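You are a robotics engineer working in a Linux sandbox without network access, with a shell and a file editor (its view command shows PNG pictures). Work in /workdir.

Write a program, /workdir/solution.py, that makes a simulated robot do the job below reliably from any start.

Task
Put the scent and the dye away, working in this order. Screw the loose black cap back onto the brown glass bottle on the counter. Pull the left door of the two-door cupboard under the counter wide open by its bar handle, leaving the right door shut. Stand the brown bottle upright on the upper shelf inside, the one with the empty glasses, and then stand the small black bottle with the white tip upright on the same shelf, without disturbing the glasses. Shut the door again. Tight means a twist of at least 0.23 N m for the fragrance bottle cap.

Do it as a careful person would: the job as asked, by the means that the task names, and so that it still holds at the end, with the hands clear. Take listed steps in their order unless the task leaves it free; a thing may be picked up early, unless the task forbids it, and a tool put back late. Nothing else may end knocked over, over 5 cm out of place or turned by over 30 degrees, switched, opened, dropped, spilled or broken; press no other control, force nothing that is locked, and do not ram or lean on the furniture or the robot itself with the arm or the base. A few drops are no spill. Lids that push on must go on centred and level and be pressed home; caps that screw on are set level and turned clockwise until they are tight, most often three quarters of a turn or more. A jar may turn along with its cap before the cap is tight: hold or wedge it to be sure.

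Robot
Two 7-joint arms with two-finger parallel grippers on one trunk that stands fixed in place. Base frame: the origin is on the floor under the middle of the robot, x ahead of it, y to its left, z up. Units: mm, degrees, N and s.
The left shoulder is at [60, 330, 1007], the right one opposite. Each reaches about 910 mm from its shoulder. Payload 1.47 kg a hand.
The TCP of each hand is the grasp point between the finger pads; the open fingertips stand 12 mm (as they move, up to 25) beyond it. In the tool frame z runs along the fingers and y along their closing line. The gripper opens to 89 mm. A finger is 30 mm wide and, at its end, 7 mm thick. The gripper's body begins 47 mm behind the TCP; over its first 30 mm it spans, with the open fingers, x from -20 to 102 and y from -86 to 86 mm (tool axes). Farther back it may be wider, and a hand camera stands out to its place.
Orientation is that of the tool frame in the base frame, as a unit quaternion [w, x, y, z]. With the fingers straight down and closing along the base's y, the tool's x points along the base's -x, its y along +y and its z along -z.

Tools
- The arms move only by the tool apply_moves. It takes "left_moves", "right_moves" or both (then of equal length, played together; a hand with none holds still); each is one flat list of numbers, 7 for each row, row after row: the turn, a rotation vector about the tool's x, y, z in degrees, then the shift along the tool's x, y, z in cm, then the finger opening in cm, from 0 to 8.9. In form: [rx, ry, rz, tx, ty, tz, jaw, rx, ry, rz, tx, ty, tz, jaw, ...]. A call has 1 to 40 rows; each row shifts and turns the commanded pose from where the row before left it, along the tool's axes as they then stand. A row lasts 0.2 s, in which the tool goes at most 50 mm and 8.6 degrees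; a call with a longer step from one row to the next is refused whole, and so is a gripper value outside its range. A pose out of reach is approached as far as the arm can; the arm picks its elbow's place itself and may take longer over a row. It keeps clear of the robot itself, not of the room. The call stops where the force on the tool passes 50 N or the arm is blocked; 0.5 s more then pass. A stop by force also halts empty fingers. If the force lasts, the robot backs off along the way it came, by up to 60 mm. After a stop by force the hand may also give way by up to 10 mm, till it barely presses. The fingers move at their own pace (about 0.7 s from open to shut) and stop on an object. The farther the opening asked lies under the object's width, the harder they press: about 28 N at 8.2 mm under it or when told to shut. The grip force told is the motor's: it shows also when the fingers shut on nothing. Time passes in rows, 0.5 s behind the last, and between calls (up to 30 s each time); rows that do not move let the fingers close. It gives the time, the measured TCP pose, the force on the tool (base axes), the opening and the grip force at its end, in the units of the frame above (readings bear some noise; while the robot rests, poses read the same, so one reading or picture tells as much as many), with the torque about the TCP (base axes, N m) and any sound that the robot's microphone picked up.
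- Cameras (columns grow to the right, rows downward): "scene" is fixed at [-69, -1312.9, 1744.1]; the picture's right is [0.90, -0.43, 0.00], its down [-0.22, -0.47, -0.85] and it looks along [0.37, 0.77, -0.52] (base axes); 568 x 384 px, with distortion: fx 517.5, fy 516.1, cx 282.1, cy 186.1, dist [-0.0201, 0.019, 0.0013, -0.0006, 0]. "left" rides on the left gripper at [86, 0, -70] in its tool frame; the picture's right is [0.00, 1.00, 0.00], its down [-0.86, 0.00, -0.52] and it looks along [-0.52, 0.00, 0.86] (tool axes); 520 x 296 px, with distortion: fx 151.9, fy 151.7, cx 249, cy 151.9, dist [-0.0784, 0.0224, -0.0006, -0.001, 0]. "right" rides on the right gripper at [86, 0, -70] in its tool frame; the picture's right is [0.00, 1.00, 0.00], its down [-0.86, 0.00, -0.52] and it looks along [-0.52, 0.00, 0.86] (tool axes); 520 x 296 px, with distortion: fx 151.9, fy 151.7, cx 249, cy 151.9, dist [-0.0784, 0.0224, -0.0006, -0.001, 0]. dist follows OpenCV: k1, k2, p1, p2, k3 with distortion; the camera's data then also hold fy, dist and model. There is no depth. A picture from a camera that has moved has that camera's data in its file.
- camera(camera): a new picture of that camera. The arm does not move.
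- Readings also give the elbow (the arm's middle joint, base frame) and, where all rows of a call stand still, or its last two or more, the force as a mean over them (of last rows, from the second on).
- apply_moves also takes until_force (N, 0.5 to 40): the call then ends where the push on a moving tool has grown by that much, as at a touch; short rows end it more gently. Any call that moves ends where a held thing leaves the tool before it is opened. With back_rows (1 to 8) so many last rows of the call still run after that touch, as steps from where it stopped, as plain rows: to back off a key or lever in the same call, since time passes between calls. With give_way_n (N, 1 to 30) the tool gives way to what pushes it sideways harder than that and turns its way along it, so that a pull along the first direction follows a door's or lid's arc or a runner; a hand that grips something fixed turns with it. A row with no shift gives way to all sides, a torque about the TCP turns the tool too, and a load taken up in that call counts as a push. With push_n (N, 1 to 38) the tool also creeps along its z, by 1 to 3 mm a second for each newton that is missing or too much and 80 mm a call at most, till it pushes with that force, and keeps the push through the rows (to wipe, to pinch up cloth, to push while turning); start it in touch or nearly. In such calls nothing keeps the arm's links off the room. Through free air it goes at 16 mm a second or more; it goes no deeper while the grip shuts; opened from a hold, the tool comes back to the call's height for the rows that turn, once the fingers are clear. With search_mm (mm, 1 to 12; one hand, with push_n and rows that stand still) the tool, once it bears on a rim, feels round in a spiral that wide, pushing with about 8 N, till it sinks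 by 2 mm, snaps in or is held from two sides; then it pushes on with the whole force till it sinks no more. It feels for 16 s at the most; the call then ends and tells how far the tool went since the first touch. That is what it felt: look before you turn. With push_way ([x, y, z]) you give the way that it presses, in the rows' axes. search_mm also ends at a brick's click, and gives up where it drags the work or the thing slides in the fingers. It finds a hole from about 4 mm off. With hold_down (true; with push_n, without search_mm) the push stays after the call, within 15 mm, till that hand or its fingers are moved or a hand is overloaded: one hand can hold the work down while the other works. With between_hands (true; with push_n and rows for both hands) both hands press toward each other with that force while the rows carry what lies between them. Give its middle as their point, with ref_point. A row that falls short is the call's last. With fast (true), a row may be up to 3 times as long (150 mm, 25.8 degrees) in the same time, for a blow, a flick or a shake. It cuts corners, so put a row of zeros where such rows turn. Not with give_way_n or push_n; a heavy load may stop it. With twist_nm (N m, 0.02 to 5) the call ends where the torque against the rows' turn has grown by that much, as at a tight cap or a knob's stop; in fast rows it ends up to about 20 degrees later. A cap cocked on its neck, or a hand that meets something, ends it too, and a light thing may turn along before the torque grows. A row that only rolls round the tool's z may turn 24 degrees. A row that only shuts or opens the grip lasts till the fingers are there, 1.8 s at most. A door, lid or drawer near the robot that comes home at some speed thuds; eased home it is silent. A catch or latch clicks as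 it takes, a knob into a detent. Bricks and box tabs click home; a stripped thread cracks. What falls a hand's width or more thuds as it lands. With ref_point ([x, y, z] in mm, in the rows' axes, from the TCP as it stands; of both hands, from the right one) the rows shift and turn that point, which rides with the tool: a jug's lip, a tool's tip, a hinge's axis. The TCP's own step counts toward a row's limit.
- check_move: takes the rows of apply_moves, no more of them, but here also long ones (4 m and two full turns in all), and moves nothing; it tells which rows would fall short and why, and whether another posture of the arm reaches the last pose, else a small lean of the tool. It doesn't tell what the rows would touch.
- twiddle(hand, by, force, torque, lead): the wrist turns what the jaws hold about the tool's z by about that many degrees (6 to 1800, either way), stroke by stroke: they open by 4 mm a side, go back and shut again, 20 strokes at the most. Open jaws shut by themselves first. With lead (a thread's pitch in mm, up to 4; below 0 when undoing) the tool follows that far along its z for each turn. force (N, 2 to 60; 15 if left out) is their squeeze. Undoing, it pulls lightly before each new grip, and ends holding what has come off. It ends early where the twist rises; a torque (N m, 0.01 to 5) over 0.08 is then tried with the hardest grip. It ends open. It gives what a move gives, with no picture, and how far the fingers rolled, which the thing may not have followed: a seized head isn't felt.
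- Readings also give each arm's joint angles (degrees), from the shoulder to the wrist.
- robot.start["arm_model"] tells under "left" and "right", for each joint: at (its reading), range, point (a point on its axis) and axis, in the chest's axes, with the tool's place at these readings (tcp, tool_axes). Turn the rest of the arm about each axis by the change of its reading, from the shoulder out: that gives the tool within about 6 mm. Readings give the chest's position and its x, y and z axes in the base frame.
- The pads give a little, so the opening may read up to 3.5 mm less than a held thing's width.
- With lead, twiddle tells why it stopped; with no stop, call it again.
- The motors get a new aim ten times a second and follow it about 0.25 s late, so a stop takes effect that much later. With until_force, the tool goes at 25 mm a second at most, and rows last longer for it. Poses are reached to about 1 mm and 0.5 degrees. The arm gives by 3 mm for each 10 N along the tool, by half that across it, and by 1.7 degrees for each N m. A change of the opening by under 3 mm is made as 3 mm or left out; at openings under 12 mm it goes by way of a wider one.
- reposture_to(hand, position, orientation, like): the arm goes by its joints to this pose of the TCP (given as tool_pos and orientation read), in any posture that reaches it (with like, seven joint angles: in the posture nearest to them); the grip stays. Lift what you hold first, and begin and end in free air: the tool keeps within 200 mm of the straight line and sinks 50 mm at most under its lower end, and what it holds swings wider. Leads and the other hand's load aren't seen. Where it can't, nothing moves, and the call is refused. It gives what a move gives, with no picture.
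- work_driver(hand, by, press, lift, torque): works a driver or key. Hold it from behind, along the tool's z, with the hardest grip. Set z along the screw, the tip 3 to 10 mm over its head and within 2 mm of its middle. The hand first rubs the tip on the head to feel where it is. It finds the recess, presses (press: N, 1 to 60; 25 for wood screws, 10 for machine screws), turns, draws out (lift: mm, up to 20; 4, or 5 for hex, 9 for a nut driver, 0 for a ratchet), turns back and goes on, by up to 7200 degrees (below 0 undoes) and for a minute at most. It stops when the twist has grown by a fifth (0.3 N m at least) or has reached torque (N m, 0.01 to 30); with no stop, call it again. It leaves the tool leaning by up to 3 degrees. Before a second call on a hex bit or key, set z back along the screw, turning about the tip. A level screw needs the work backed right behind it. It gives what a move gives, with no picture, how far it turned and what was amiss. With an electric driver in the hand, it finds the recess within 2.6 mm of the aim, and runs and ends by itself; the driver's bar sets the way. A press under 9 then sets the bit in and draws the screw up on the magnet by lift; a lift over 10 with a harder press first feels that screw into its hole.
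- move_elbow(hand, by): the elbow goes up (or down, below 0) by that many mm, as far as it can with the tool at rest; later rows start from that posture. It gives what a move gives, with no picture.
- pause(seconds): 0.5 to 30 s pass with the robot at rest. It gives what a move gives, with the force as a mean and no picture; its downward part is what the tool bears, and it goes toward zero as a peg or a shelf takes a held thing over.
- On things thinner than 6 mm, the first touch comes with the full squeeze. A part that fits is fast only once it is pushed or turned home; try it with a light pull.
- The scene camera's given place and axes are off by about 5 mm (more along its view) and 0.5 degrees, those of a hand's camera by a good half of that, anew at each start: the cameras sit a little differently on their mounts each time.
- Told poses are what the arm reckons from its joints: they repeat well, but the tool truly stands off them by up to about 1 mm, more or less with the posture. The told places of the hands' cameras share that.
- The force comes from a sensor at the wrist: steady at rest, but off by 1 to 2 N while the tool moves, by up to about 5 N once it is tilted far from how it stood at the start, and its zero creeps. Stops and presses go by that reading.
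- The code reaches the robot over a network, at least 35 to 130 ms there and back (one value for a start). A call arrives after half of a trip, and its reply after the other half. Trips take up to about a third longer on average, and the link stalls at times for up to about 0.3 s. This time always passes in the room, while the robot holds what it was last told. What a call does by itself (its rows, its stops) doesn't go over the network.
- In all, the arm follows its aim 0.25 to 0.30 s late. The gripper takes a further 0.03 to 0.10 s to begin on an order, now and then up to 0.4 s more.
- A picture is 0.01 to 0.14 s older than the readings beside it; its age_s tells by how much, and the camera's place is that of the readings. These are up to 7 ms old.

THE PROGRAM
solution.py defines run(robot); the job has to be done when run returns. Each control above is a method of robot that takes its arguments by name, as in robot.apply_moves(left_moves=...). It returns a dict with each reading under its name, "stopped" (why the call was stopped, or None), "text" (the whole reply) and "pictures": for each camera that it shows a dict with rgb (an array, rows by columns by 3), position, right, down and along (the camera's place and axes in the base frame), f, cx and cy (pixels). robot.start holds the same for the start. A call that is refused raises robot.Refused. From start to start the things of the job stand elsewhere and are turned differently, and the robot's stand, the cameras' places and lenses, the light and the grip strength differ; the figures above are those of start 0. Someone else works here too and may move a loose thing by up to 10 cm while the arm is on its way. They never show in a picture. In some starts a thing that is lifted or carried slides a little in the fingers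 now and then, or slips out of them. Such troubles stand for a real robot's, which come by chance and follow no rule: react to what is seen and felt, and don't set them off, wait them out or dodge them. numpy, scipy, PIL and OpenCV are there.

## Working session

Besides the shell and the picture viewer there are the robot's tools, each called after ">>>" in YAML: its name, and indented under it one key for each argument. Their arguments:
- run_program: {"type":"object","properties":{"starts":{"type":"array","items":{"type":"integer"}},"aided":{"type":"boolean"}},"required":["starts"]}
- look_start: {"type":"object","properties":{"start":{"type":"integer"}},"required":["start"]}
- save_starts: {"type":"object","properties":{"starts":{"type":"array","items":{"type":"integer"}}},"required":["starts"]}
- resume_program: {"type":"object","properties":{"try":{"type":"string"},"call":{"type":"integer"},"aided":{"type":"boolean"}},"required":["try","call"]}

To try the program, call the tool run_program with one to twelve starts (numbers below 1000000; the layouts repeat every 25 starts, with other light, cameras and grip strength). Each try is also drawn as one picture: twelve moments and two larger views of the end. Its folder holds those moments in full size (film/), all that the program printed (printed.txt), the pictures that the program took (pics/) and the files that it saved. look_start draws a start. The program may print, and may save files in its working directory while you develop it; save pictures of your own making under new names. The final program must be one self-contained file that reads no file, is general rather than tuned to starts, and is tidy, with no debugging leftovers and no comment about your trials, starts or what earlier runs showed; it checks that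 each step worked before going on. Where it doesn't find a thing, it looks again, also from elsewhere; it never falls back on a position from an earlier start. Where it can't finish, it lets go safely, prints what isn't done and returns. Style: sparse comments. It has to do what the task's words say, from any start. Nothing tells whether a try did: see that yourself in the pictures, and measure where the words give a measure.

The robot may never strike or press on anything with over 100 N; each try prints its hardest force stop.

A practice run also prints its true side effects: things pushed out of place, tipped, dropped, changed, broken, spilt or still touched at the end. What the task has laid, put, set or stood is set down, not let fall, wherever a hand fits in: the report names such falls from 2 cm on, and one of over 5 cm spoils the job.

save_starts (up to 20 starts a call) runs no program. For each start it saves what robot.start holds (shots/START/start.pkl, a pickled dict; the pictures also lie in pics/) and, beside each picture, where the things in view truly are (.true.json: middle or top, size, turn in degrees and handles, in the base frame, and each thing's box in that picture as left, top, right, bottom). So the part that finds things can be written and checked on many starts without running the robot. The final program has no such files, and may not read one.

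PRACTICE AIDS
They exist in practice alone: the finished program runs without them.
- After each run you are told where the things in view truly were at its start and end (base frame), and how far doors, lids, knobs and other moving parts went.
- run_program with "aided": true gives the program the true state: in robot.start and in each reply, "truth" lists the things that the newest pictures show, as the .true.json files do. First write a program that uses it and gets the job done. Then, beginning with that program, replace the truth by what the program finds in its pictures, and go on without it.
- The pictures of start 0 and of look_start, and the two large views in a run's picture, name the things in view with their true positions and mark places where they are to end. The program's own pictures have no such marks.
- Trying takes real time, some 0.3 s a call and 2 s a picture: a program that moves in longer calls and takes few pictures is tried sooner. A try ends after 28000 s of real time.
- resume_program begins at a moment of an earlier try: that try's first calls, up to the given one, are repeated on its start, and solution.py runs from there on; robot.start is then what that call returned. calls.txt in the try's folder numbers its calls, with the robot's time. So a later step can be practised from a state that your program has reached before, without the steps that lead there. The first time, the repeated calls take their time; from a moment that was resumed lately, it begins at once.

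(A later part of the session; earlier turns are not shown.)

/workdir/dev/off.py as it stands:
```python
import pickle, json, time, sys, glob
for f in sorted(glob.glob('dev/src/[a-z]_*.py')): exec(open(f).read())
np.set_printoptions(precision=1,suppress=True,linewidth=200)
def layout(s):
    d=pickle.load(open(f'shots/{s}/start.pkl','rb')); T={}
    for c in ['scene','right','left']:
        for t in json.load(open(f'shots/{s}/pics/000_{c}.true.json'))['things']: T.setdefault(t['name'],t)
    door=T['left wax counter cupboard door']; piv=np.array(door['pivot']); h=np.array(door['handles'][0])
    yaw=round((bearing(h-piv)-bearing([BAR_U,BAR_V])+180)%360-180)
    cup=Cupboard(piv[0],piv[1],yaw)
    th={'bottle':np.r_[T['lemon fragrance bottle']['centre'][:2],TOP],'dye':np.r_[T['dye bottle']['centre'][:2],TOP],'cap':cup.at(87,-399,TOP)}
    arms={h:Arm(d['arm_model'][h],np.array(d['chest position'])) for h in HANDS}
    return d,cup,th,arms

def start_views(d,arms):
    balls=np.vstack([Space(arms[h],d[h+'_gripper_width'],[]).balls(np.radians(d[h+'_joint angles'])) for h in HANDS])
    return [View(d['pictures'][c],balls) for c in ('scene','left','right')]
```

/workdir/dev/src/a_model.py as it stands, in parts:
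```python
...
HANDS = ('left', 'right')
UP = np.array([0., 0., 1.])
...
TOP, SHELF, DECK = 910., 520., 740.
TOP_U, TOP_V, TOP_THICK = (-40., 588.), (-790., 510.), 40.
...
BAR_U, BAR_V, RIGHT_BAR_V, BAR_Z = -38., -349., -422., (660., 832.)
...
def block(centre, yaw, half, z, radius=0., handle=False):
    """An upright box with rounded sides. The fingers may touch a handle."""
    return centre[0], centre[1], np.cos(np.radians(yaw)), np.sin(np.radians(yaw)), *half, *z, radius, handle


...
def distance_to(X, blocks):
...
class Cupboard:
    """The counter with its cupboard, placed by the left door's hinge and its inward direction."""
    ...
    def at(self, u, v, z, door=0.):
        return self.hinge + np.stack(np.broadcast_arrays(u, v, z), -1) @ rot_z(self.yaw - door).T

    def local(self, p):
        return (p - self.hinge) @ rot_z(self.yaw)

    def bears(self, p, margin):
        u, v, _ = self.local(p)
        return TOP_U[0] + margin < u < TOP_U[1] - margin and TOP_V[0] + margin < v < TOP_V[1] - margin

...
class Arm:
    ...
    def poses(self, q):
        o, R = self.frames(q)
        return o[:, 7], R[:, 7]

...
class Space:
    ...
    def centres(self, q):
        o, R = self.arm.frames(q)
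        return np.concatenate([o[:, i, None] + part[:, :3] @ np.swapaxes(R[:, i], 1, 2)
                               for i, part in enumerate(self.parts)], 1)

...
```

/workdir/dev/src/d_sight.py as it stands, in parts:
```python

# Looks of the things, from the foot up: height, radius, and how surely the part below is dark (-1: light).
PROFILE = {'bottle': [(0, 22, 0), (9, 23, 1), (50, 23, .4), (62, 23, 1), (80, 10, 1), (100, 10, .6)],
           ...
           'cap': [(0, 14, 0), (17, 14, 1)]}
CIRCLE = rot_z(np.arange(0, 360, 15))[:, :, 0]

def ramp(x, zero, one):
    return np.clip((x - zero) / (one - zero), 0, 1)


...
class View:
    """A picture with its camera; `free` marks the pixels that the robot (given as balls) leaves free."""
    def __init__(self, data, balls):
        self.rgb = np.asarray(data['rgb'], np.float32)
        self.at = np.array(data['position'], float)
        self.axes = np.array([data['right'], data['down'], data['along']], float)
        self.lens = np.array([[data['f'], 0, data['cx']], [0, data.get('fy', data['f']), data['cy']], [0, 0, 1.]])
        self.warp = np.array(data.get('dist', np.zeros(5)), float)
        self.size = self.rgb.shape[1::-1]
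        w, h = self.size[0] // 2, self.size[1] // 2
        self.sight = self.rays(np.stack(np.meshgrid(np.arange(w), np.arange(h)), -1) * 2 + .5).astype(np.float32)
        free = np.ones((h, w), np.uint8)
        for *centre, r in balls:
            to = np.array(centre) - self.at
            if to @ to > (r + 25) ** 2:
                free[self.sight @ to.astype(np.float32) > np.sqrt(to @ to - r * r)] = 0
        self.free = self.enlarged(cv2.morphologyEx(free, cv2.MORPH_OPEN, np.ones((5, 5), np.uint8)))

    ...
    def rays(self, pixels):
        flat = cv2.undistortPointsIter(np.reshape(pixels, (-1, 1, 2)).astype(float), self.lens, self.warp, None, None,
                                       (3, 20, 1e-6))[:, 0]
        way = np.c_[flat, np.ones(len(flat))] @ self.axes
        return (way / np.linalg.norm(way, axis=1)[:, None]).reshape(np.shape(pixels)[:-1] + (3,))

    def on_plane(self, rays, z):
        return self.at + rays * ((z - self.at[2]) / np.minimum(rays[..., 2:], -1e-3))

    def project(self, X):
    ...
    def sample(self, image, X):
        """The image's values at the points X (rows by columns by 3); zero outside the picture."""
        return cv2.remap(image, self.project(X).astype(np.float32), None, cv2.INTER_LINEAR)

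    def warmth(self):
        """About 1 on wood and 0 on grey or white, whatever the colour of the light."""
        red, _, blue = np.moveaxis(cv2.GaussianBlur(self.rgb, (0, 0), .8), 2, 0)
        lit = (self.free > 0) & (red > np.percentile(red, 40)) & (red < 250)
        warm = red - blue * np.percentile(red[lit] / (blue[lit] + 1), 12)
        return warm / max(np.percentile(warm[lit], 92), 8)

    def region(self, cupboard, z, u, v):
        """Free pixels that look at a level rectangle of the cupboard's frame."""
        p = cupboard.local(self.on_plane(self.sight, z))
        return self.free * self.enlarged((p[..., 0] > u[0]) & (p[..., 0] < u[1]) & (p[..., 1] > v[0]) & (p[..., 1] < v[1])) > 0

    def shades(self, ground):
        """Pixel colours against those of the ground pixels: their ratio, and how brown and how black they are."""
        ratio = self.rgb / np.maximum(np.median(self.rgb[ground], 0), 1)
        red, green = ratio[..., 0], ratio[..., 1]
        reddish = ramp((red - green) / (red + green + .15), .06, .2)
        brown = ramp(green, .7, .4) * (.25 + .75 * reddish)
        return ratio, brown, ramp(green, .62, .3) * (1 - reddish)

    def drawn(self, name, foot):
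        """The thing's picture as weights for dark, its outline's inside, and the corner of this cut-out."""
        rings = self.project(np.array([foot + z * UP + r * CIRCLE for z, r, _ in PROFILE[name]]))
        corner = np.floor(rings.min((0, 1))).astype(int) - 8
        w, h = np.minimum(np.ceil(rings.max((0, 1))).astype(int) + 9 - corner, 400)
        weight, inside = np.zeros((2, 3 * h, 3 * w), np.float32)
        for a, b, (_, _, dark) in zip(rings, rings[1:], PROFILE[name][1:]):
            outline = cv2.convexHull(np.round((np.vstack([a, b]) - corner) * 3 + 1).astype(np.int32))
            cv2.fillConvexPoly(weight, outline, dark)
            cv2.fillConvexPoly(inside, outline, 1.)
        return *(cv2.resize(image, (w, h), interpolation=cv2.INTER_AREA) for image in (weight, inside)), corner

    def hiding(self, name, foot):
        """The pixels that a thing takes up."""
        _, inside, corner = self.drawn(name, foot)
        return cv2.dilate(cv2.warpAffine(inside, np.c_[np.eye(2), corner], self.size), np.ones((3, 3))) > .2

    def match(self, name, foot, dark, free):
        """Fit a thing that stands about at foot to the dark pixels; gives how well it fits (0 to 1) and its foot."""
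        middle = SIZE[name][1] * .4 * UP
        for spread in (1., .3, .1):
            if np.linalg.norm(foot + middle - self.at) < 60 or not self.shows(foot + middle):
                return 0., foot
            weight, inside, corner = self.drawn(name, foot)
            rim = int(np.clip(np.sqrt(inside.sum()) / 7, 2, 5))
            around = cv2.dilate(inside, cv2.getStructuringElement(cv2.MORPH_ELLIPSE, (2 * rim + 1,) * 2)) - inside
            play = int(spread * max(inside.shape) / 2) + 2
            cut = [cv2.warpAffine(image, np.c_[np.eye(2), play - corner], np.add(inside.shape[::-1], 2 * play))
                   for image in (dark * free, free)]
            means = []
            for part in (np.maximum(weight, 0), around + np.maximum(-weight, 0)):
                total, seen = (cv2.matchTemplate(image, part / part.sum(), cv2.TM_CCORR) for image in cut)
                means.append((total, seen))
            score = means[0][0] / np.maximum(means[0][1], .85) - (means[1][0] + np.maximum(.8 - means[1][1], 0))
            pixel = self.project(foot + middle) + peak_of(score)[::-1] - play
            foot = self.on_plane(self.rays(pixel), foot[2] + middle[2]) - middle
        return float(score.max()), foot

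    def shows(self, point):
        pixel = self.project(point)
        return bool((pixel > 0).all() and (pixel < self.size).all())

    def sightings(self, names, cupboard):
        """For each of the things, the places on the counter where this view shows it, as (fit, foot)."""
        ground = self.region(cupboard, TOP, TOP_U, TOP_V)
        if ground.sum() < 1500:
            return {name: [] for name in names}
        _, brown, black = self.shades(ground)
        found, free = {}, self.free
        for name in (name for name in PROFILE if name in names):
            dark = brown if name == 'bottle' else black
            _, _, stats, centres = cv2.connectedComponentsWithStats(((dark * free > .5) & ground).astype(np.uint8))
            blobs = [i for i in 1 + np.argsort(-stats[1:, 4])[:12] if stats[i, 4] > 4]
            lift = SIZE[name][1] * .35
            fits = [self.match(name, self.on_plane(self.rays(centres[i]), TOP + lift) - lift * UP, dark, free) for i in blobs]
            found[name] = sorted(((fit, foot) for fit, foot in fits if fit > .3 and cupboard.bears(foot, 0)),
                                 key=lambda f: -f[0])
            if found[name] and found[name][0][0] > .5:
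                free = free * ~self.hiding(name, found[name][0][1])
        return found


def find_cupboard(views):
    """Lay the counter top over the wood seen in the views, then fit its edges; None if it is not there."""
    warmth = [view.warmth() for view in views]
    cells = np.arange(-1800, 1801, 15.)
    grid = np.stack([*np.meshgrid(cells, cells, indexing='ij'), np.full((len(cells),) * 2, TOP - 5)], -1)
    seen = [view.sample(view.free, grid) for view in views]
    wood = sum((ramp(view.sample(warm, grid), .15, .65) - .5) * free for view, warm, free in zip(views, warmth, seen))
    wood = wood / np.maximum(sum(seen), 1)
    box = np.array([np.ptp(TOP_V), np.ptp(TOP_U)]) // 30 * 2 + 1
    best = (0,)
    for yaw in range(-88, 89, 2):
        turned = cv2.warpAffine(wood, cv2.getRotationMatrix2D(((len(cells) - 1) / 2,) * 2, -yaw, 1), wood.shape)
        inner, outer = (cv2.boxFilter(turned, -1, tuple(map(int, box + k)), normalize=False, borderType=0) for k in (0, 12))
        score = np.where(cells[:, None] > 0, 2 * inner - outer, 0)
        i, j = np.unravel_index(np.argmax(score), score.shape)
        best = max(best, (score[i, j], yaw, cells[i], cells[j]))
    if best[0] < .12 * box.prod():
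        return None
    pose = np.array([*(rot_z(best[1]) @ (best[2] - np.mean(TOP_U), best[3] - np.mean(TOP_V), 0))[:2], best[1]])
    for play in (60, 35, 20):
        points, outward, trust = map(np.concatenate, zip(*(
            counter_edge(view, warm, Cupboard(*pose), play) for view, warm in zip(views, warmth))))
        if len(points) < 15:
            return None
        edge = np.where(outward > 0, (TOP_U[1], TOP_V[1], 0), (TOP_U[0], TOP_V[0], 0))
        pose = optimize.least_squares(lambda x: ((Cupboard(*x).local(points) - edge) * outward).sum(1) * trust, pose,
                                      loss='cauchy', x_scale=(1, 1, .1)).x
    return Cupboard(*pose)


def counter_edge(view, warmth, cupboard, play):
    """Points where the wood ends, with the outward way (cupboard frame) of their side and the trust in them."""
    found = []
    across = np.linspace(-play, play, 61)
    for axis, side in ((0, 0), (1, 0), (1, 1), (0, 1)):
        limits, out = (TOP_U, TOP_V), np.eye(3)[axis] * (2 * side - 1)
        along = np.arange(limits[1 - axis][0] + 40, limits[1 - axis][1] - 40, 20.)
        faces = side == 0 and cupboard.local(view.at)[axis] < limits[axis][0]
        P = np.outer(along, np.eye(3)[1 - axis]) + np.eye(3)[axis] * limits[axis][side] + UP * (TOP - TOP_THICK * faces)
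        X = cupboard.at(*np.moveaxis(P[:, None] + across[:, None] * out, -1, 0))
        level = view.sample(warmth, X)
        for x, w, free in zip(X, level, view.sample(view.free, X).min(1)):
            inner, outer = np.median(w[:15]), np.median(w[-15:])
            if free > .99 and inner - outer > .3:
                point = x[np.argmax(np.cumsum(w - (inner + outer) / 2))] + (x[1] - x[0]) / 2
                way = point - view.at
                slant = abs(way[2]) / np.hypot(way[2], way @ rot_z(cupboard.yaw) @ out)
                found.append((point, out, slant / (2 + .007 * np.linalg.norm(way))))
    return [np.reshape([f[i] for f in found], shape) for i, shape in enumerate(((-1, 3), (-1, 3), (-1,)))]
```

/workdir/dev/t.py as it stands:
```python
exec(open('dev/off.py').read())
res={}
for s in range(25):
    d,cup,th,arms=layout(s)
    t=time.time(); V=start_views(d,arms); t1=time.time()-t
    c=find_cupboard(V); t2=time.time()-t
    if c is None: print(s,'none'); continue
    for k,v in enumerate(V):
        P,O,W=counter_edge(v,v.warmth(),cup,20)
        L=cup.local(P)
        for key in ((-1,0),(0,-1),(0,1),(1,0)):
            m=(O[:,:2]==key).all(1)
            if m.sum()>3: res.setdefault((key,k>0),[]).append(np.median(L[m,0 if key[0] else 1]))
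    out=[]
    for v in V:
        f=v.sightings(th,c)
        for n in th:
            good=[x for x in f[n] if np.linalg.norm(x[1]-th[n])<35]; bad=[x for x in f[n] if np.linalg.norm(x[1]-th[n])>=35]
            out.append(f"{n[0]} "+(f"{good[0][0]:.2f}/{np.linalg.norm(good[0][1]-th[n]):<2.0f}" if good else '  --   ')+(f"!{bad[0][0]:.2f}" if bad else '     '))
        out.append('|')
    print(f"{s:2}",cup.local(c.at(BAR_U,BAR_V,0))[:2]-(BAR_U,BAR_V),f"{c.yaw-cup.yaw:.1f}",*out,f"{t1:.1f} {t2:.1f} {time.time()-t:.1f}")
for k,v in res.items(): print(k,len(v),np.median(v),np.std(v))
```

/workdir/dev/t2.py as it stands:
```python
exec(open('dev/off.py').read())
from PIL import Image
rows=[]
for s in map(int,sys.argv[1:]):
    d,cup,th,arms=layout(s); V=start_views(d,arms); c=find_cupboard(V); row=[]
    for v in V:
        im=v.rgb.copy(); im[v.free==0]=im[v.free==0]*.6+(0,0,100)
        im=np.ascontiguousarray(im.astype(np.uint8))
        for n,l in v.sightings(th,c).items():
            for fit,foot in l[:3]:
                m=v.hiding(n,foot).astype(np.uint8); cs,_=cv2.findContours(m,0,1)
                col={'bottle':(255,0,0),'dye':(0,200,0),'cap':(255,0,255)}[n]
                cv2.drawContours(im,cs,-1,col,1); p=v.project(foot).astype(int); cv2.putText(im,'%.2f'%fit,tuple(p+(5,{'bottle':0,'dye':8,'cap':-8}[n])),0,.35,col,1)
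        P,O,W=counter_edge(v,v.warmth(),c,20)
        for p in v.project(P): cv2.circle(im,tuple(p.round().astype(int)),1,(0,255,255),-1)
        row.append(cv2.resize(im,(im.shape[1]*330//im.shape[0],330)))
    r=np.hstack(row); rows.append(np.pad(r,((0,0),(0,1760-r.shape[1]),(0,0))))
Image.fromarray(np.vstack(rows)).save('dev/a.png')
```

View /workdir/dev/a.png

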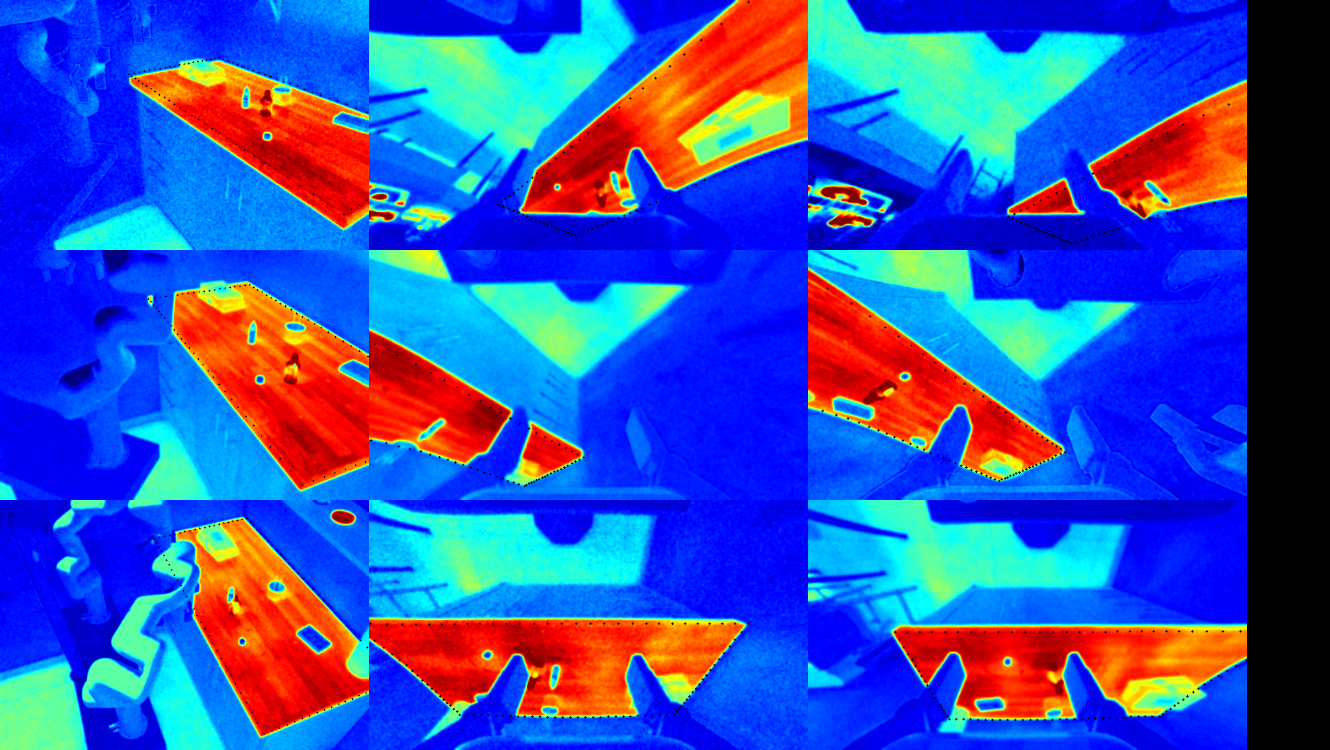

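```bash
cd /workdir; python3 - <<'E'
p='/workdir/dev/src/d_sight.py'; s=open(p).read()
s=s.replace("ramp(view.sample(warm, grid), .15, .65)","ramp(view.sample(warm, grid), .35, .7)")
s=s.replace("for play in (60, 35, 20):","for play in (130, 70, 60):")
s=s.replace("across = np.linspace(-play, play, 61)","across = np.linspace(-play, play, 101)")
s=s.replace("np.median(w[:15]), np.median(w[-15:])","np.median(w[:20]), np.median(w[-20:])")
s=s.replace("""        pose = optimize.least_squares(lambda x: ((Cupboard(*x).local(points) - edge) * outward).sum(1) * trust, pose,
                                      loss='cauchy', x_scale=(1, 1, .1)).x
""","""
        def misses(x):
            return np.r_[((Cupboard(*x).local(points) - edge) * outward).sum(1) * trust, (x - pose) / 200]

        pose = optimize.least_squares(misses, pose, loss='soft_l1' if play > 100 else 'cauchy', x_scale=(1, 1, .1)).x
""")
s=s.replace("""            if to @ to > (r + 25) ** 2:
                free""","""            r += 2.5 + .008 * np.linalg.norm(to)
            if to @ to > (r + 25) ** 2:
                free""")
s=s.replace("return ratio, brown, ramp(green, .62, .3) * (1 - reddish)","return brown, ramp(green, .62, .3) * (1 - reddish), ramp(green, .85, .5)")
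s=s.replace('''"""Pixel colours against those of the ground pixels: their ratio, and how brown and how black they are."""''','''"""How brown, how black and how much darker each pixel is, against the colour of the ground pixels."""''')
s=s.replace("_, brown, black = self.shades(ground)","brown, black, dim = self.shades(ground)")
s=s.replace("def match(self, name, foot, dark, free):","def match(self, name, foot, dark, dim, free):")
s=s.replace("""            cut = [cv2.warpAffine(image, np.c_[np.eye(2), play - corner], np.add(inside.shape[::-1], 2 * play))
                   for image in (dark * free, free)]
            means = []
            for part in (np.maximum(weight, 0), around + np.maximum(-weight, 0)):
                total, seen = (cv2.matchTemplate(image, part / part.sum(), cv2.TM_CCORR) for image in cut)
                means.append((total, seen))
            score = means[0][0] / np.maximum(means[0][1], .85) - (means[1][0] + np.maximum(.8 - means[1][1], 0))
""","""
            def mean(image, part):
                cut = cv2.warpAffine(image, np.c_[np.eye(2), play - corner], np.add(part.shape[::-1], 2 * play))
                return cv2.matchTemplate(cut, part / part.sum(), cv2.TM_CCORR)

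            body, light = np.maximum(weight, 0), around + np.maximum(-weight, 0)
            score = (mean(dark * free, body) / np.maximum(mean(free, body), .85) - mean(dim * free, light)
                     - np.maximum(.8 - mean(free, light), 0))
""")
s=s.replace("rim = int(np.clip(np.sqrt(inside.sum()) / 7, 2, 5))","rim = int(np.clip(np.sqrt(inside.sum()) / 6, 4 if name == 'cap' else 3, 6))")
s=s.replace("""            fits = [self.match(name, self.on_plane(self.rays(centres[i]), TOP + lift) - lift * UP, dark, free) for i in blobs]
            found[name] = sorted(((fit, foot) for fit, foot in fits if fit > .3 and cupboard.bears(foot, 0)),
                                 key=lambda f: -f[0])
            if found[name] and found[name][0][0] > .5:
""","""            feet = [self.on_plane(self.rays(centres[i]), TOP + lift) - lift * UP for i in blobs]
            fits = [self.match(name, foot, dark, dim if name == 'cap' else (dim + dark) / 2, free) for foot in feet]
            found[name] = sorted((f for f in fits if f[0] > .25 and cupboard.bears(f[1], 0)), key=lambda f: -f[0])
            if found[name] and found[name][0][0] > .42:
""")
open(p,'w').write(s)
p='/workdir/dev/off.py'; s=open(p).read()
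s=s.replace("    return [View(","""    for h in HANDS:
        p,R=arms[h].poses(np.radians(d[h+'_joint angles'])); balls=np.vstack([balls]+[[*(p[0]+R[0]@(0,y,-64)),24] for y in range(-40,41,10)])
    return [View(""")
open(p,'w').write(s)
E
sed -i 's/cup,20)/cup,60)/' dev/t.py;  sed -i 's/,c,20)/,c,60)/' dev/t2.py; python3 dev/t.py
```

```text
 0 [ 4.  -0.1] 0.3 b 0.69/17      d 0.60/17!0.41 c 0.72/13!0.34 | b   --         d 0.44/7 !0.49 c 0.58/3 !0.30 | b 0.56/1       d   --   !0.42 c 0.67/3 !0.45 | 0.1 0.6 1.2
 1 [7.4 2.1] 0.0 b 0.72/15      d 0.75/15!0.44 c 0.84/12!0.44 | b   --         d 0.57/7 !0.39 c 0.68/1       | b 0.37/9       d   --   !0.40 c 0.69/5 !0.39 | 0.2 0.6 1.0
 2 [-0.7 -5.5] -0.2 b 0.60/8       d 0.75/9 !0.42 c 0.81/9 !0.38 | b 0.53/5       d 0.29/7 !0.28 c   --   !0.36 | b 0.31/28      d   --   !0.41 c 0.70/3 !0.46 | 0.1 0.6 1.0
 3 [ 2.3 -0.4] -0.1 b 0.52/6       d 0.69/7 !0.44 c 0.81/8 !0.42 | b   --         d 0.58/9       c   --   !0.54 | b 0.44/5       d   --   !0.42 c 0.68/4 !0.37 | 0.1 0.5 0.9
 4 [ 1.8 -8.2] 0.2 b 0.74/30      d   --   !0.70 c 0.77/24!0.32 | b   --         d 0.45/4 !0.45 c 0.60/7 !0.29 | b 0.64/5       d   --   !0.39 c 0.67/3 !0.36 | 0.1 0.5 1.0
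 5 [ -5.  -52.2] 0.0 b 0.71/21      d 0.59/22!0.41 c 0.79/20!0.31 | b 0.62/13      d 0.46/9 !0.32 c 0.53/15!0.31 | b   --         d 0.51/9       c   --         | 0.1 0.5 0.9
 6 [0.1 8.8] -0.3 b 0.57/16      d   --   !0.42 c 0.71/13!0.36 | b 0.54/8       d   --         c   --         | b 0.49/4       d 0.56/6 !0.30 c   --   !0.43 | 0.1 0.7 1.1
 7 [  0.4 -10.5] -0.0 b 0.62/13      d 0.60/11!0.43 c 0.75/12      | b 0.46/7       d 0.41/7 !0.40 c 0.66/8 !0.26 | b 0.31/13      d 0.48/3 !0.40 c 0.65/2 !0.46 | 0.1 0.6 1.0
 8 [ 0.9 -8.5] 0.3 b 0.56/19      d   --   !0.42 c 0.82/10!0.64 | b 0.53/12      d 0.48/6 !0.36 c 0.60/13!0.26 | b 0.36/6       d 0.55/3 !0.40 c 0.71/5       | 0.1 0.5 1.0
 9 [-0.9 -9.1] 0.1 b 0.59/12      d 0.74/14!0.43 c 0.81/9 !0.35 | b   --         d 0.58/5 !0.40 c 0.67/6 !0.45 | b   --         d 0.61/7       c   --   !0.41 | 0.1 0.5 1.0
10 [ 1.5 -7. ] 0.1 b 0.36/6       d 0.69/6 !0.41 c 0.77/7 !0.35 | b 0.37/10      d 0.38/6 !0.37 c 0.59/6 !0.31 | b   --         d   --   !0.36 c 0.53/4       | 0.1 0.5 1.0
11 [-2.9 -1.9] 0.1 b 0.62/3       d 0.61/3 !0.44 c 0.79/1       | b   --         d 0.51/4 !0.34 c 0.52/8 !0.51 | b 0.43/5       d   --   !0.38 c 0.62/6 !0.50 | 0.1 0.5 1.0
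12 [-0.9 -6.3] -0.0 b 0.72/12      d 0.73/16!0.50 c 0.79/11!0.35 | b 0.74/8       d 0.55/5       c   --         | b   --         d 0.65/13!0.29 c 0.69/14      | 0.1 0.5 0.8
13 [ 0.1 -2.7] -0.1 b 0.37/16      d 0.44/15!0.44 c   --   !0.25 | b   --         d 0.53/7 !0.42 c 0.73/6 !0.28 | b 0.47/6       d   --   !0.37 c 0.57/7 !0.34 | 0.1 0.5 0.9
14 [ 4.1 -2.2] 0.2 b 0.68/6       d 0.63/6 !0.43 c 0.77/8 !0.38 | b 0.52/6       d 0.48/5 !0.37 c 0.62/2 !0.42 | b   --         d   --   !0.39 c 0.66/4 !0.41 | 0.1 0.5 0.9
15 [ 0.1 -4.8] -0.1 b 0.69/14      d 0.68/10!0.43 c 0.78/13      | b 0.53/4       d 0.39/4       c   --   !0.31 | b   --         d 0.50/7 !0.31 c 0.46/10      | 0.1 0.5 0.8
16 [ 1.7 -2.6] -0.1 b 0.64/28      d 0.73/33!0.44 c 0.83/21!0.47 | b 0.59/3       d 0.48/2 !0.28 c 0.36/9 !0.41 | b 0.38/3       d   --   !0.37 c 0.58/2 !0.29 | 0.1 0.5 0.9
17 [9.  1.4] 0.2 b 0.74/26      d 0.69/33!0.43 c 0.80/20!0.38 | b   --         d 0.42/5 !0.26 c   --   !0.27 | b 0.72/12      d   --   !0.45 c   --   !0.49 | 0.1 0.5 0.7
18 [-1.6 -4.2] 0.2 b 0.50/12      d 0.63/9 !0.42 c 0.75/15!0.30 | b   --         d 0.45/2 !0.29 c   --   !0.33 | b 0.44/5       d   --   !0.35 c 0.57/9       | 0.1 0.5 0.8
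19 [ 1.6 -0.5] -0.1 b 0.61/5       d 0.73/7 !0.35 c   --   !0.39 | b 0.57/7       d 0.54/6       c   --   !0.40 | b 0.61/1       d   --   !0.43 c   --         | 0.1 0.5 0.9
20 [-0.  -2.4] 0.3 b 0.51/30      d 0.69/32!0.42 c 0.78/22!0.38 | b   --         d 0.42/5 !0.34 c 0.47/7 !0.26 | b 0.40/8       d   --   !0.36 c 0.58/14      | 0.1 0.5 1.0
21 [-1.  -9.2] -0.2 b 0.56/9       d 0.48/13!0.43 c 0.78/9 !0.37 | b 0.34/9       d 0.31/10!0.28 c   --   !0.34 | b   --         d   --   !0.34 c 0.50/3       | 0.1 0.6 0.9
22 [-0.1  0.4] 0.2 b 0.71/7       d 0.72/7 !0.45 c 0.83/5 !0.26 | b   --         d 0.54/4 !0.38 c 0.68/10!0.26 | b 0.56/5       d   --   !0.38 c 0.61/8 !0.29 | 0.1 0.5 0.9
23 [ 1.8 -1.8] -0.1 b 0.70/11      d 0.68/10!0.41 c 0.78/10!0.36 | b 0.39/8       d 0.48/4 !0.43 c 0.71/1 !0.37 | b 0.65/5       d   --   !0.45 c   --   !0.41 | 0.1 0.5 0.9
24 [-1.   0.5] -0.1 b 0.68/11      d 0.71/9 !0.46 c 0.83/12      | b   --         d 0.56/3       c 0.45/8 !0.38 | b 0.69/2       d   --   !0.41 c 0.74/4       | 0.1 0.5 0.9
((-1, 0), False) 25 -37.0 7.688095733014777
((0, -1), False) 12 -784.9000000000001 8.882004278314648
((0, 1), False) 17 513.0 20.503300434801304
((1, 0), False) 25 580.1999999999998 13.702381690786435
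((-1, 0), True) 50 -39.39999999999998 3.251645737161426
((0, -1), True) 40 -791.2 8.812024455254312
((0, 1), True) 45 503.4 10.468543356169478
((1, 0), True) 23 576.5999999999999 9.415476139116713
```

```bash
cd /workdir; python3 - <<'E'
p='/workdir/dev/src/d_sight.py'; s=open(p).read()
a=s.index("# Looks of the things"); b=s.index("CIRCLE =")
s=s[:a]+'''# Looks of the things from the foot up: height, radius, and how the part below counts as dark low, dark high, light.
PROFILE = {'bottle': [(0, 22, 0, 0, 0), (9, 23, 1, 0, 0), (50, 23, .25, 0, 0), (62, 23, .3, 1, 0), (80, 10, .3, 1, 0),
                      (100, 10, 0, .7, 0)],
           'dye': [(0, 13.5, 0, 0, 0), (17, 14, 1, 0, 0), (43, 14, .06, .06, 0), (63, 14, 0, 1, 0), (64, 11, 0, 1, 0),
                   (82, 10, 0, 0, 1), (95, 2, 0, 0, 1)],
           'cap': [(0, 14, 0, 0, 0), (17, 14, 1, 1, 0)]}
'''+s[b:]
a=s.index("    def drawn("); b=s.index("    def match(")
s=s[:a]+'''    def drawn(self, name, foot):
        """The thing's picture in four layers (dark low, dark high, light, all) and the corner of this cut-out."""
        rings = self.project(np.array([foot + z * UP + r * CIRCLE for z, r, *_ in PROFILE[name]]))
        corner = np.floor(rings.min((0, 1))).astype(int) - 8
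        w, h = np.minimum(np.ceil(rings.max((0, 1))).astype(int) + 9 - corner, 400)
        layers = np.zeros((3 * h, 3 * w, 4), np.float32)
        for a, b, (_, _, *shade) in zip(rings, rings[1:], PROFILE[name][1:]):
            outline = cv2.convexHull(np.round((np.vstack([a, b]) - corner) * 3 + 1).astype(np.int32))
            cv2.fillConvexPoly(layers, outline, (*shade, 1))
        return cv2.split(cv2.resize(layers, (w, h), interpolation=cv2.INTER_AREA)), corner

    def hiding(self, name, foot):
        """The pixels that a thing takes up."""
        layers, corner = self.drawn(name, foot)
        return cv2.dilate(cv2.warpAffine(layers[3], np.c_[np.eye(2), corner], self.size), np.ones((3, 3))) > .2

'''+s[b:]
s=s.replace("weight, inside, corner = self.drawn(name, foot)","(low, high, light, inside), corner = self.drawn(name, foot)")
s=s.replace("around = cv2.dilate(inside, cv2.getStructuringElement(cv2.MORPH_ELLIPSE, (2 * rim + 1,) * 2)) - inside","light = light + cv2.dilate(inside, cv2.getStructuringElement(cv2.MORPH_ELLIPSE, (2 * rim + 1,) * 2)) - inside")
s=s.replace("""            body, light = np.maximum(weight, 0), around + np.maximum(-weight, 0)
            score = (mean(dark * free, body) / np.maximum(mean(free, body), .85) - mean(dim * free, light)
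                     - np.maximum(.8 - mean(free, light), 0))
""","""            low, high = (np.abs(mean(dark * free, part)) / np.maximum(mean(free, part), .8) for part in (low, high))
            score = np.sqrt(low * high) - mean(dim * free, light) - np.maximum(.75 - mean(free, light), 0)
""").replace("part / part.sum()","part / (part.sum() + 1e-3)")
s=s.replace("found[name][0][0] > .42","found[name][0][0] > .36")
open(p,'w').write(s)
E
cat > dev/t4.py <<'E'
exec(open('dev/off.py').read())
d,cup,th,arms=layout(5); V=start_views(d,arms)
for play in (130,60):
  for k,v in enumerate(V):
    P,O,W=counter_edge(v,v.warmth(),cup,play); L=cup.local(P)
    for key in ((-1,0),(0,-1),(0,1),(1,0)):
        m=(O[:,:2]==key).all(1)
        if m.sum(): print(play,k,key,L[m,0 if key[0] else 1].round()[:14],W[m].mean().round(3).tolist())
E
python3 dev/t4.py; python3 dev/t.py | head -25
```

```text
130 0 (-1, 0) [-41. -41. -41. -41. -41. -41. -41. -41. -41. -44. -41. -44. -44. -44.] 0.062
130 0 (0, 1) [454. 457. 457. 454. 457. 457. 457. 457. 457. 454. 457. 459. 459. 465.] 0.022
130 0 (1, 0) [561. 561. 561. 558. 561. 561. 558. 558. 558. 561. 558. 561. 563. 563.] 0.028
130 1 (-1, 0) [-41. -39. -39. -41. -41. -41. -41. -41. -41. -41. -41. -41. -41. -41.] 0.164
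130 1 (1, 0) [563. 558. 558. 558. 558. 558. 558. 558. 558. 558. 561. 561. 561. 558.] 0.052
130 2 (-1, 0) [-52. -49. -49. -49. -49. -49. -49. -47. -47. -47. -47. -47. -47. -44.] 0.089
130 2 (1, 0) [532. 556. 566. 558. 556. 553. 556. 556. 556. 553. 556. 556. 553. 556.] 0.029
60 0 (-1, 0) [-42. -42. -41. -42. -42. -42. -42. -43. -43. -43. -43. -43. -44. -43.] 0.062
60 0 (0, 1) [470. 471. 487. 520. 544. 473.] 0.021
60 0 (1, 0) [563. 561. 562. 561. 561. 561. 561. 562. 560. 562. 559. 561. 561. 560.] 0.028
60 1 (-1, 0) [-42. -42. -42. -42. -43. -43. -43. -43. -43. -43. -43. -43. -43. -43.] 0.163
60 1 (1, 0) [574. 574. 569. 565. 560. 562. 560. 560. 560. 561. 560. 560. 561. 560.] 0.051
60 2 (-1, 0) [-49. -50. -49. -47. -47. -47. -49. -48. -49. -48. -48. -48. -48. -47.] 0.089
60 2 (1, 0) [561. 559. 560. 560. 559. 560. 557. 559. 556. 559. 557. 557. 557.] 0.028
 0 [ 4.  -0.1] 0.3 b 0.67/18      d 0.60/18      c 0.72/13!0.34 | b   --         d 0.46/7 !0.54 c 0.58/3 !0.30 | b 0.56/0       d   --         c 0.67/3 !0.44 | 0.1 0.6 1.2
 1 [7.4 2.1] 0.0 b 0.74/15      d 0.76/15      c 0.84/12!0.44 | b   --         d 0.59/7       c 0.70/2       | b 0.37/10      d   --         c 0.69/5 !0.39 | 0.1 0.7 1.2
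 2 [-0.7 -5.5] -0.2 b 0.63/8       d 0.74/8       c 0.81/9 !0.38 | b 0.52/5       d 0.29/7       c   --   !0.36 | b 0.33/22      d   --         c 0.70/3 !0.56 | 0.1 0.6 1.1
 3 [ 2.3 -0.4] -0.1 b 0.54/5       d 0.69/6       c 0.81/8 !0.42 | b   --         d 0.58/9       c   --   !0.54 | b 0.44/6       d   --         c 0.68/4 !0.37 | 0.1 0.5 0.9
 4 [ 1.8 -8.2] 0.2 b 0.74/31      d   --   !0.70 c 0.77/24!0.32 | b   --         d 0.46/4       c 0.60/7 !0.30 | b 0.63/6       d   --         c 0.67/3 !0.37 | 0.1 0.5 1.1
 5 [ -5.  -52.2] 0.0 b 0.71/20      d 0.59/21      c 0.79/20!0.31 | b 0.62/11      d 0.47/8       c 0.53/15!0.31 | b   --         d 0.52/9       c   --         | 0.1 0.5 1.0
 6 [0.1 8.8] -0.3 b 0.57/17      d   --         c 0.72/13!0.36 | b 0.56/8       d   --         c   --         | b 0.49/5       d 0.57/6       c   --   !0.43 | 0.1 0.5 1.1
 7 [  0.4 -10.5] -0.0 b 0.62/13      d 0.61/11      c 0.75/12      | b 0.44/9       d 0.43/7       c 0.66/8       | b 0.36/13      d 0.51/4       c 0.65/2 !0.46 | 0.1 0.5 1.2
 8 [ 0.9 -8.5] 0.3 b 0.57/20      d 0.26/15      c 0.82/10!0.64 | b 0.52/10      d 0.49/5       c 0.60/13!0.26 | b 0.41/5       d 0.56/4       c 0.71/5 !0.26 | 0.1 0.5 1.1
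 9 [-0.9 -9.1] 0.1 b 0.60/12      d 0.74/14      c 0.81/9 !0.35 | b   --         d 0.59/5       c 0.67/6 !0.45 | b   --         d 0.62/7       c   --   !0.48 | 0.1 0.5 1.1
10 [ 1.5 -7. ] 0.1 b 0.39/7       d 0.70/6       c 0.77/7 !0.36 | b 0.37/13      d 0.40/6       c 0.59/6 !0.31 | b   --         d   --         c 0.53/4       | 0.2 0.6 1.0
11 [-2.9 -1.9] 0.1 b 0.61/3       d 0.61/4 !0.31 c 0.79/1       | b   --         d 0.51/4       c 0.58/8 !0.51 | b 0.43/3       d   --         c 0.62/6 !0.50 | 0.1 0.6 1.1
12 [-0.9 -6.3] -0.0 b 0.73/12      d 0.71/16      c 0.79/11!0.35 | b 0.74/8       d 0.57/6       c   --         | b   --         d 0.67/12      c 0.71/14      | 0.1 0.5 0.9
13 [ 0.1 -2.7] -0.1 b 0.37/17      d 0.36/17!0.33 c 0.74/12!0.36 | b   --         d 0.55/8       c 0.73/6 !0.28 | b 0.50/4       d   --         c 0.57/7 !0.34 | 0.1 0.5 1.1
14 [ 4.1 -2.2] 0.2 b 0.68/6       d 0.64/6       c 0.77/8 !0.38 | b 0.51/8       d 0.48/6       c 0.62/2 !0.42 | b   --         d   --         c 0.66/4 !0.41 | 0.1 0.5 1.0
15 [ 0.1 -4.8] -0.1 b 0.69/14      d 0.69/10!0.33 c 0.78/13      | b 0.52/5       d 0.39/5       c   --   !0.31 | b   --         d 0.51/7       c 0.49/10      | 0.1 0.5 0.9
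16 [ 1.7 -2.6] -0.1 b 0.64/28      d 0.74/34      c 0.83/21!0.47 | b 0.58/4       d 0.49/2       c 0.42/7 !0.41 | b 0.36/1       d   --         c 0.58/2 !0.29 | 0.1 0.5 1.0
17 [9.  1.4] 0.2 b 0.73/26      d 0.69/33      c 0.80/20!0.38 | b   --         d 0.44/6       c   --   !0.27 | b 0.73/14      d   --         c 0.81/8 !0.51 | 0.1 0.5 0.9
18 [-1.6 -4.2] 0.2 b 0.51/11      d 0.64/8       c 0.75/15!0.30 | b 0.26/5       d 0.46/1       c   --   !0.33 | b 0.44/3       d   --         c 0.57/9       | 0.1 0.5 0.8
19 [ 1.6 -0.5] -0.1 b 0.61/6       d 0.74/7 !0.33 c   --   !0.39 | b 0.59/6       d 0.55/5       c   --   !0.40 | b 0.61/1       d   --         c 0.73/2       | 0.1 0.5 1.0
20 [-0.  -2.4] 0.3 b 0.54/31      d 0.68/32      c 0.78/22!0.38 | b   --         d 0.44/5       c 0.47/7 !0.25 | b 0.40/19      d   --         c 0.58/14      | 0.1 0.5 1.0
21 [-1.  -9.2] -0.2 b 0.57/9       d 0.46/13      c 0.78/9 !0.37 | b 0.32/9       d 0.31/10      c   --   !0.43 | b   --         d   --         c 0.50/3       | 0.1 0.6 1.1
22 [-0.1  0.4] 0.2 b 0.70/7       d 0.72/7 !0.34 c 0.83/5 !0.26 | b   --         d 0.59/3       c 0.68/10!0.26 | b 0.55/3       d   --         c 0.61/8 !0.29 | 0.1 0.5 1.0
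23 [ 1.8 -1.8] -0.1 b 0.69/10      d 0.69/10      c 0.78/10!0.36 | b 0.45/10      d 0.50/4       c 0.73/2 !0.37 | b 0.66/6       d   --   !0.29 c 0.80/1 !0.41 | 0.1 0.5 1.1
24 [-1.   0.5] -0.1 b 0.67/11      d 0.71/9 !0.36 c 0.83/12      | b   --         d 0.58/3       c 0.51/7 !0.38 | b 0.69/2       d   --         c 0.74/4       | 0.1 0.5 1.1
```

```bash
cd /workdir; python3 - <<'E'
p='/workdir/dev/src/d_sight.py'; s=open(p).read()
s=s.replace("""        level = view.sample(warmth, X)
""","""        level = view.sample(warmth, X)
        if side:  # the walls shade the wood beside them
            light = view.sample(view.rgb[..., 0], X) + 1
            level *= np.median(light[:, :20], 1, keepdims=True) / light
""")
open(p,'w').write(s)
E
python3 dev/t.py | cut -c1-24,150-
```

```text
 0 [4.  0.6] 0.3 b 0.67/ !0.44 | 0.1 0.7 1.3
 1 [7.7 4.2] 0.0 b 0.74/ !0.39 | 0.1 0.6 1.0
 2 [-0.6 -3. ] -0.2 b 0.0/3 !0.56 | 0.1 0.5 1.1
 3 [2.2 1.8] -0.1 b 0.544 !0.37 | 0.1 0.6 1.0
 4 [ 1.8 -7.4] 0.2 b 0.7/3 !0.37 | 0.1 0.5 1.0
 5 [ -4.8 -44.9] 0.1 b 0--         | 0.1 0.5 1.1
 6 [0.4 9.3] -0.3 b 0.57  !0.43 | 0.1 0.5 1.0
 7 [ 0.5 -8.4] -0.0 b 0.5/2 !0.46 | 0.1 0.5 1.2
 8 [ 1.  -5.7] 0.2 b 0.5/5 !0.26 | 0.1 0.6 1.1
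 9 [-0.9 -8.5] 0.1 b 0.6   !0.48 | 0.1 0.6 1.2
10 [ 1.5 -5.1] 0.1 b 0.3/4       | 0.1 0.6 1.1
11 [-2.6  0.3] 0.0 b 0.6/6 !0.50 | 0.1 0.6 1.1
12 [-0.8 -6.1] -0.0 b 0.1/14      | 0.1 0.6 1.0
13 [ 0.2 -0.2] -0.1 b 0.7/7 !0.34 | 0.1 0.6 1.2
14 [4.1 0.4] 0.2 b 0.68/ !0.41 | 0.1 0.5 1.1
15 [ 0.1 -4.4] -0.1 b 0.9/10      | 0.1 0.5 0.9
16 [ 1.7 -0.6] -0.1 b 0.8/2 !0.29 | 0.1 0.6 1.1
17 [9.1 7.9] 0.2 b 0.73/ !0.51 | 0.1 0.5 0.9
18 [-1.6 -2.2] 0.2 b 0.5/9       | 0.1 0.5 0.9
19 [1.7 0.8] -0.1 b 0.612       | 0.1 0.6 1.2
20 [0.  0.9] 0.3 b 0.54/4      | 0.1 0.6 1.1
21 [-0.7 -8.2] -0.2 b 0.0/3       | 0.1 0.6 1.1
22 [-0.   2.2] 0.2 b 0.7/8 !0.29 | 0.1 0.5 0.9
23 [ 1.9 -0.4] -0.1 b 0.0/1 !0.41 | 0.1 0.5 0.9
24 [-1.  2.] -0.1 b 0.674       | 0.1 0.4 0.8
((-1, 0), False) 25 -37.
((0, -1), False) 12 -784
((0, 1), False) 16 517.2
((1, 0), False) 25 582.5
((-1, 0), True) 50 -39.3
((0, -1), True) 40 -791.
((0, 1), True) 45 508.2 
((1, 0), True) 23 580.19
```

>>> save_starts:
  starts: [30,42,55,67,80,92,105,117,38,46,31,33,44,35,71,88,56,63,69,96]

```text
shots/30: start.pkl, pics/000_scene.true.json, pics/000_right.true.json, pics/000_left.true.json
shots/42: start.pkl, pics/000_scene.true.json, pics/000_right.true.json, pics/000_left.true.json
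shots/55: start.pkl, pics/000_scene.true.json, pics/000_right.true.json, pics/000_left.true.json
shots/67: start.pkl, pics/000_scene.true.json, pics/000_right.true.json, pics/000_left.true.json
shots/80: start.pkl, pics/000_scene.true.json, pics/000_right.true.json, pics/000_left.true.json
shots/92: start.pkl, pics/000_scene.true.json, pics/000_right.true.json, pics/000_left.true.json
shots/105: start.pkl, pics/000_scene.true.json, pics/000_right.true.json, pics/000_left.true.json
shots/117: start.pkl, pics/000_scene.true.json, pics/000_right.true.json, pics/000_left.true.json
shots/38: start.pkl, pics/000_scene.true.json, pics/000_right.true.json, pics/000_left.true.json
shots/46: start.pkl, pics/000_scene.true.json, pics/000_right.true.json, pics/000_left.true.json
shots/31: start.pkl, pics/000_scene.true.json, pics/000_right.true.json, pics/000_left.true.json
shots/33: start.pkl, pics/000_scene.true.json, pics/000_right.true.json, pics/000_left.true.json
shots/44: start.pkl, pics/000_scene.true.json, pics/000_right.true.json, pics/000_left.true.json
shots/35: start.pkl, pics/000_scene.true.json, pics/000_right.true.json, pics/000_left.true.json
shots/71: start.pkl, pics/000_scene.true.json, pics/000_right.true.json, pics/000_left.true.json
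shots/88: start.pkl, pics/000_scene.true.json, pics/000_right.true.json, pics/000_left.true.json
shots/56: start.pkl, pics/000_scene.true.json, pics/000_right.true.json, pics/000_left.true.json
shots/63: start.pkl, pics/000_scene.true.json, pics/000_right.true.json, pics/000_left.true.json
shots/69: start.pkl, pics/000_scene.true.json, pics/000_right.true.json, pics/000_left.true.json
shots/96: start.pkl, pics/000_scene.true.json, pics/000_right.true.json, pics/000_left.true.json
```

```bash
cd /workdir; python3 - <<'E'
p='/workdir/dev/src/d_sight.py'; s=open(p).read()
s=s.replace("along = np.arange(limits[1 - axis][0] + 40, limits[1 - axis][1] - 40, 20.)",
"along = np.arange(limits[1 - axis][0] + 20, 170 if axis and side else limits[1 - axis][1] - 40, 12 if axis else 20)")
s=s.replace("for play in (130, 70, 60):","for play in (130, 60, 45):")
open(p,'w').write(s)
E
cat > dev/t.py <<'E'
exec(open('dev/off.py').read())
import os
out=[]
for s in sorted(map(int,os.listdir('shots'))):
    d,cup,th,arms=layout(s); V=start_views(d,arms); c=find_cupboard(V)
    e=cup.local(c.at(BAR_U,BAR_V,0))[:2]-(BAR_U,BAR_V)
    out.append(f"{s}:{e[0]:.0f},{e[1]:.0f},{c.yaw-cup.yaw:.1f}")
print('  '.join(out))
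E
python3 dev/t.py
```

```text
0:4,2,0.3  1:7,3,0.0  2:-1,-3,-0.2  3:2,1,-0.1  4:2,-7,0.2  5:-5,-47,0.1  6:0,8,-0.2  7:1,-9,-0.1  8:1,-6,0.3  9:-1,-9,0.1  10:2,-5,0.1  11:-3,-1,0.1  12:-1,-6,-0.1  13:-0,-3,-0.1  14:4,-1,0.2  15:-0,-5,-0.1  16:2,0,-0.0  17:9,7,0.2  18:-2,0,0.3  19:1,1,-0.1  20:-1,2,0.3  21:-1,-8,-0.2  22:-0,2,0.2  23:2,-1,-0.2  24:-1,2,-0.1  30:-1,9,0.2  31:-1,-3,-0.2  33:2,-2,0.1  35:-1,-3,-0.3  38:-1,-5,0.2  42:0,-0,0.2  44:-7,2,-0.1  46:-5,-7,-0.1  55:-3,-6,-0.1  56:-2,-4,0.1  63:2,-2,-0.2  67:0,-3,-0.3  69:-5,-5,0.0  71:-2,-13,0.1  80:4,1,-0.0  88:1,4,0.1  92:2,4,-0.0  96:5,-2,-0.3  105:-7,5,-0.0  117:5,5,0.1
```

```bash
cd /workdir; cat >> dev/src/d_sight.py <<'E'


def find_things(views, cupboard, names):
    """The feet of those things on the counter that the views agree on."""
    sightings = [view.sightings(names, cupboard) for view in views]
    things = {}
    for name in names:
        best = .1
        for _, foot in (sighting for seen in sightings for sighting in seen[name]):
            support, feet = 0., []
            for view, seen in zip(views, sightings):
                near = [(fit, other) for fit, other in seen[name] if np.linalg.norm(other - foot) < 45]
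                if near:
                    support += near[0][0] - .3
                    feet.append((near[0][1], near[0][0] / np.linalg.norm(foot - view.at) ** 2))
                elif view.sample(view.free, foot + 10 * UP + 25 * CIRCLE[None]).min() > .5:
                    support -= .12
            if support > best:
                best, things[name] = support, np.average([f for f, _ in feet], 0, [w for _, w in feet])
    return things


def find_clutter(views, cupboard, things):
    """Blocks for all else on the counter: the space through which no view sees bare wood."""
    u, v, levels = np.arange(0, 540, 10.), np.arange(-760, 470, 10.), (8, 35, 65, 100, 140, 300)
    bare, taken = np.zeros((2, len(levels) - 1, len(u), len(v)), bool)
    for view in views:
        ground = view.region(cupboard, TOP, TOP_U, TOP_V)
        if ground.sum() < 1500:
            continue
        warmth = view.warmth()
        odd = (warmth < .62 * np.median(warmth[ground])) | (view.shades(ground)[2] > .7)
        mine = sum((view.hiding(name, foot) for name, foot in things.items() if view.shows(foot)), np.zeros(odd.shape))
        free = view.free * (cv2.dilate(mine, np.ones((11, 11))) == 0)
        for i, z in enumerate(levels[:-1]):
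            X = cupboard.at(u[:, None], v, TOP + z)
            bare[i] |= view.sample(view.free * ~odd, X) > .9
            taken[i] |= view.sample(free * odd, X) > .5
    solid = taken & ~bare
    count, labels = cv2.connectedComponents(cv2.morphologyEx(solid[0].astype(np.uint8), cv2.MORPH_OPEN, np.ones((3, 3))))
    blocks = []
    for cells in (labels == k for k in range(1, count)):
        i, j = np.nonzero(cells)
        centre, size, yaw = cv2.minAreaRect(np.c_[u[i], v[j]].astype(np.float32))
        top = levels[np.argmin([(level & cells).sum() > .15 * len(i) for level in solid] + [False])]
        blocks.append(block(cupboard.at(*centre, 0), cupboard.yaw + yaw, np.array(size) / 2, (TOP, TOP + top), 15))
    return blocks
E
cat > dev/t2.py <<'E'
exec(open('dev/off.py').read())
from PIL import Image
import os
ims=[]; out=[]
for s in sorted(map(int,os.listdir('shots'))):
    d,cup,th,arms=layout(s); V=start_views(d,arms); c=find_cupboard(V)
    T=find_things(V,c,th); B=find_clutter(V,c,T)
    out.append(f"{s}:"+','.join(f"{np.linalg.norm(T[n]-th[n]):.0f}" if n in T else 'NONE' for n in th))
    if s<30:
        X=cup.at(np.arange(600,-60,-4.)[:,None],np.arange(520,-800,-4.),TOP)
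        im=np.ascontiguousarray(V[0].sample(V[0].rgb,X).astype(np.uint8))
        for b in B:
            m=(distance_to(X+UP,[b])<1).astype(np.uint8); cs,_=cv2.findContours(m,0,1); cv2.drawContours(im,cs,-1,(255,0,0),1)
            cv2.putText(im,str(int(b[7]-TOP)),tuple(cs[0][0,0]),0,.35,(0,0,255),1)
        cv2.putText(im,str(s),(2,160),0,.5,(255,255,0),1); ims.append(im)
print('  '.join(out))
Image.fromarray(np.vstack([np.hstack(ims[i:i+5]) for i in range(0,25,5)])).save('dev/a.png')
E
python3 dev/t2.py
```

```text
0:3,6,1  1:12,9,4  2:11,7,4  3:4,6,4  4:9,4,4  5:9,7,10  6:3,6,13  7:4,2,4  8:3,1,3  9:12,1,5  10:NONE,6,4  11:2,2,5  12:4,4,8  13:2,6,6  14:5,3,2  15:3,3,10  16:5,8,5  17:15,13,9  18:2,4,8  19:1,3,2  20:21,4,5  21:7,7,4  22:2,4,6  23:6,5,1  24:3,2,6  30:8,7,5  31:1,1,6  33:9,6,3  35:3,4,4  38:3,7,2  42:8,3,1  44:8,10,11  46:6,4,13  55:4,9,2  56:3,6,7  63:3,NONE,1  67:6,6,7  69:7,6,9  71:22,7,10  80:5,5,2  88:2,2,5  92:2,3,4  96:5,5,5  105:6,6,11  117:11,9,7
```

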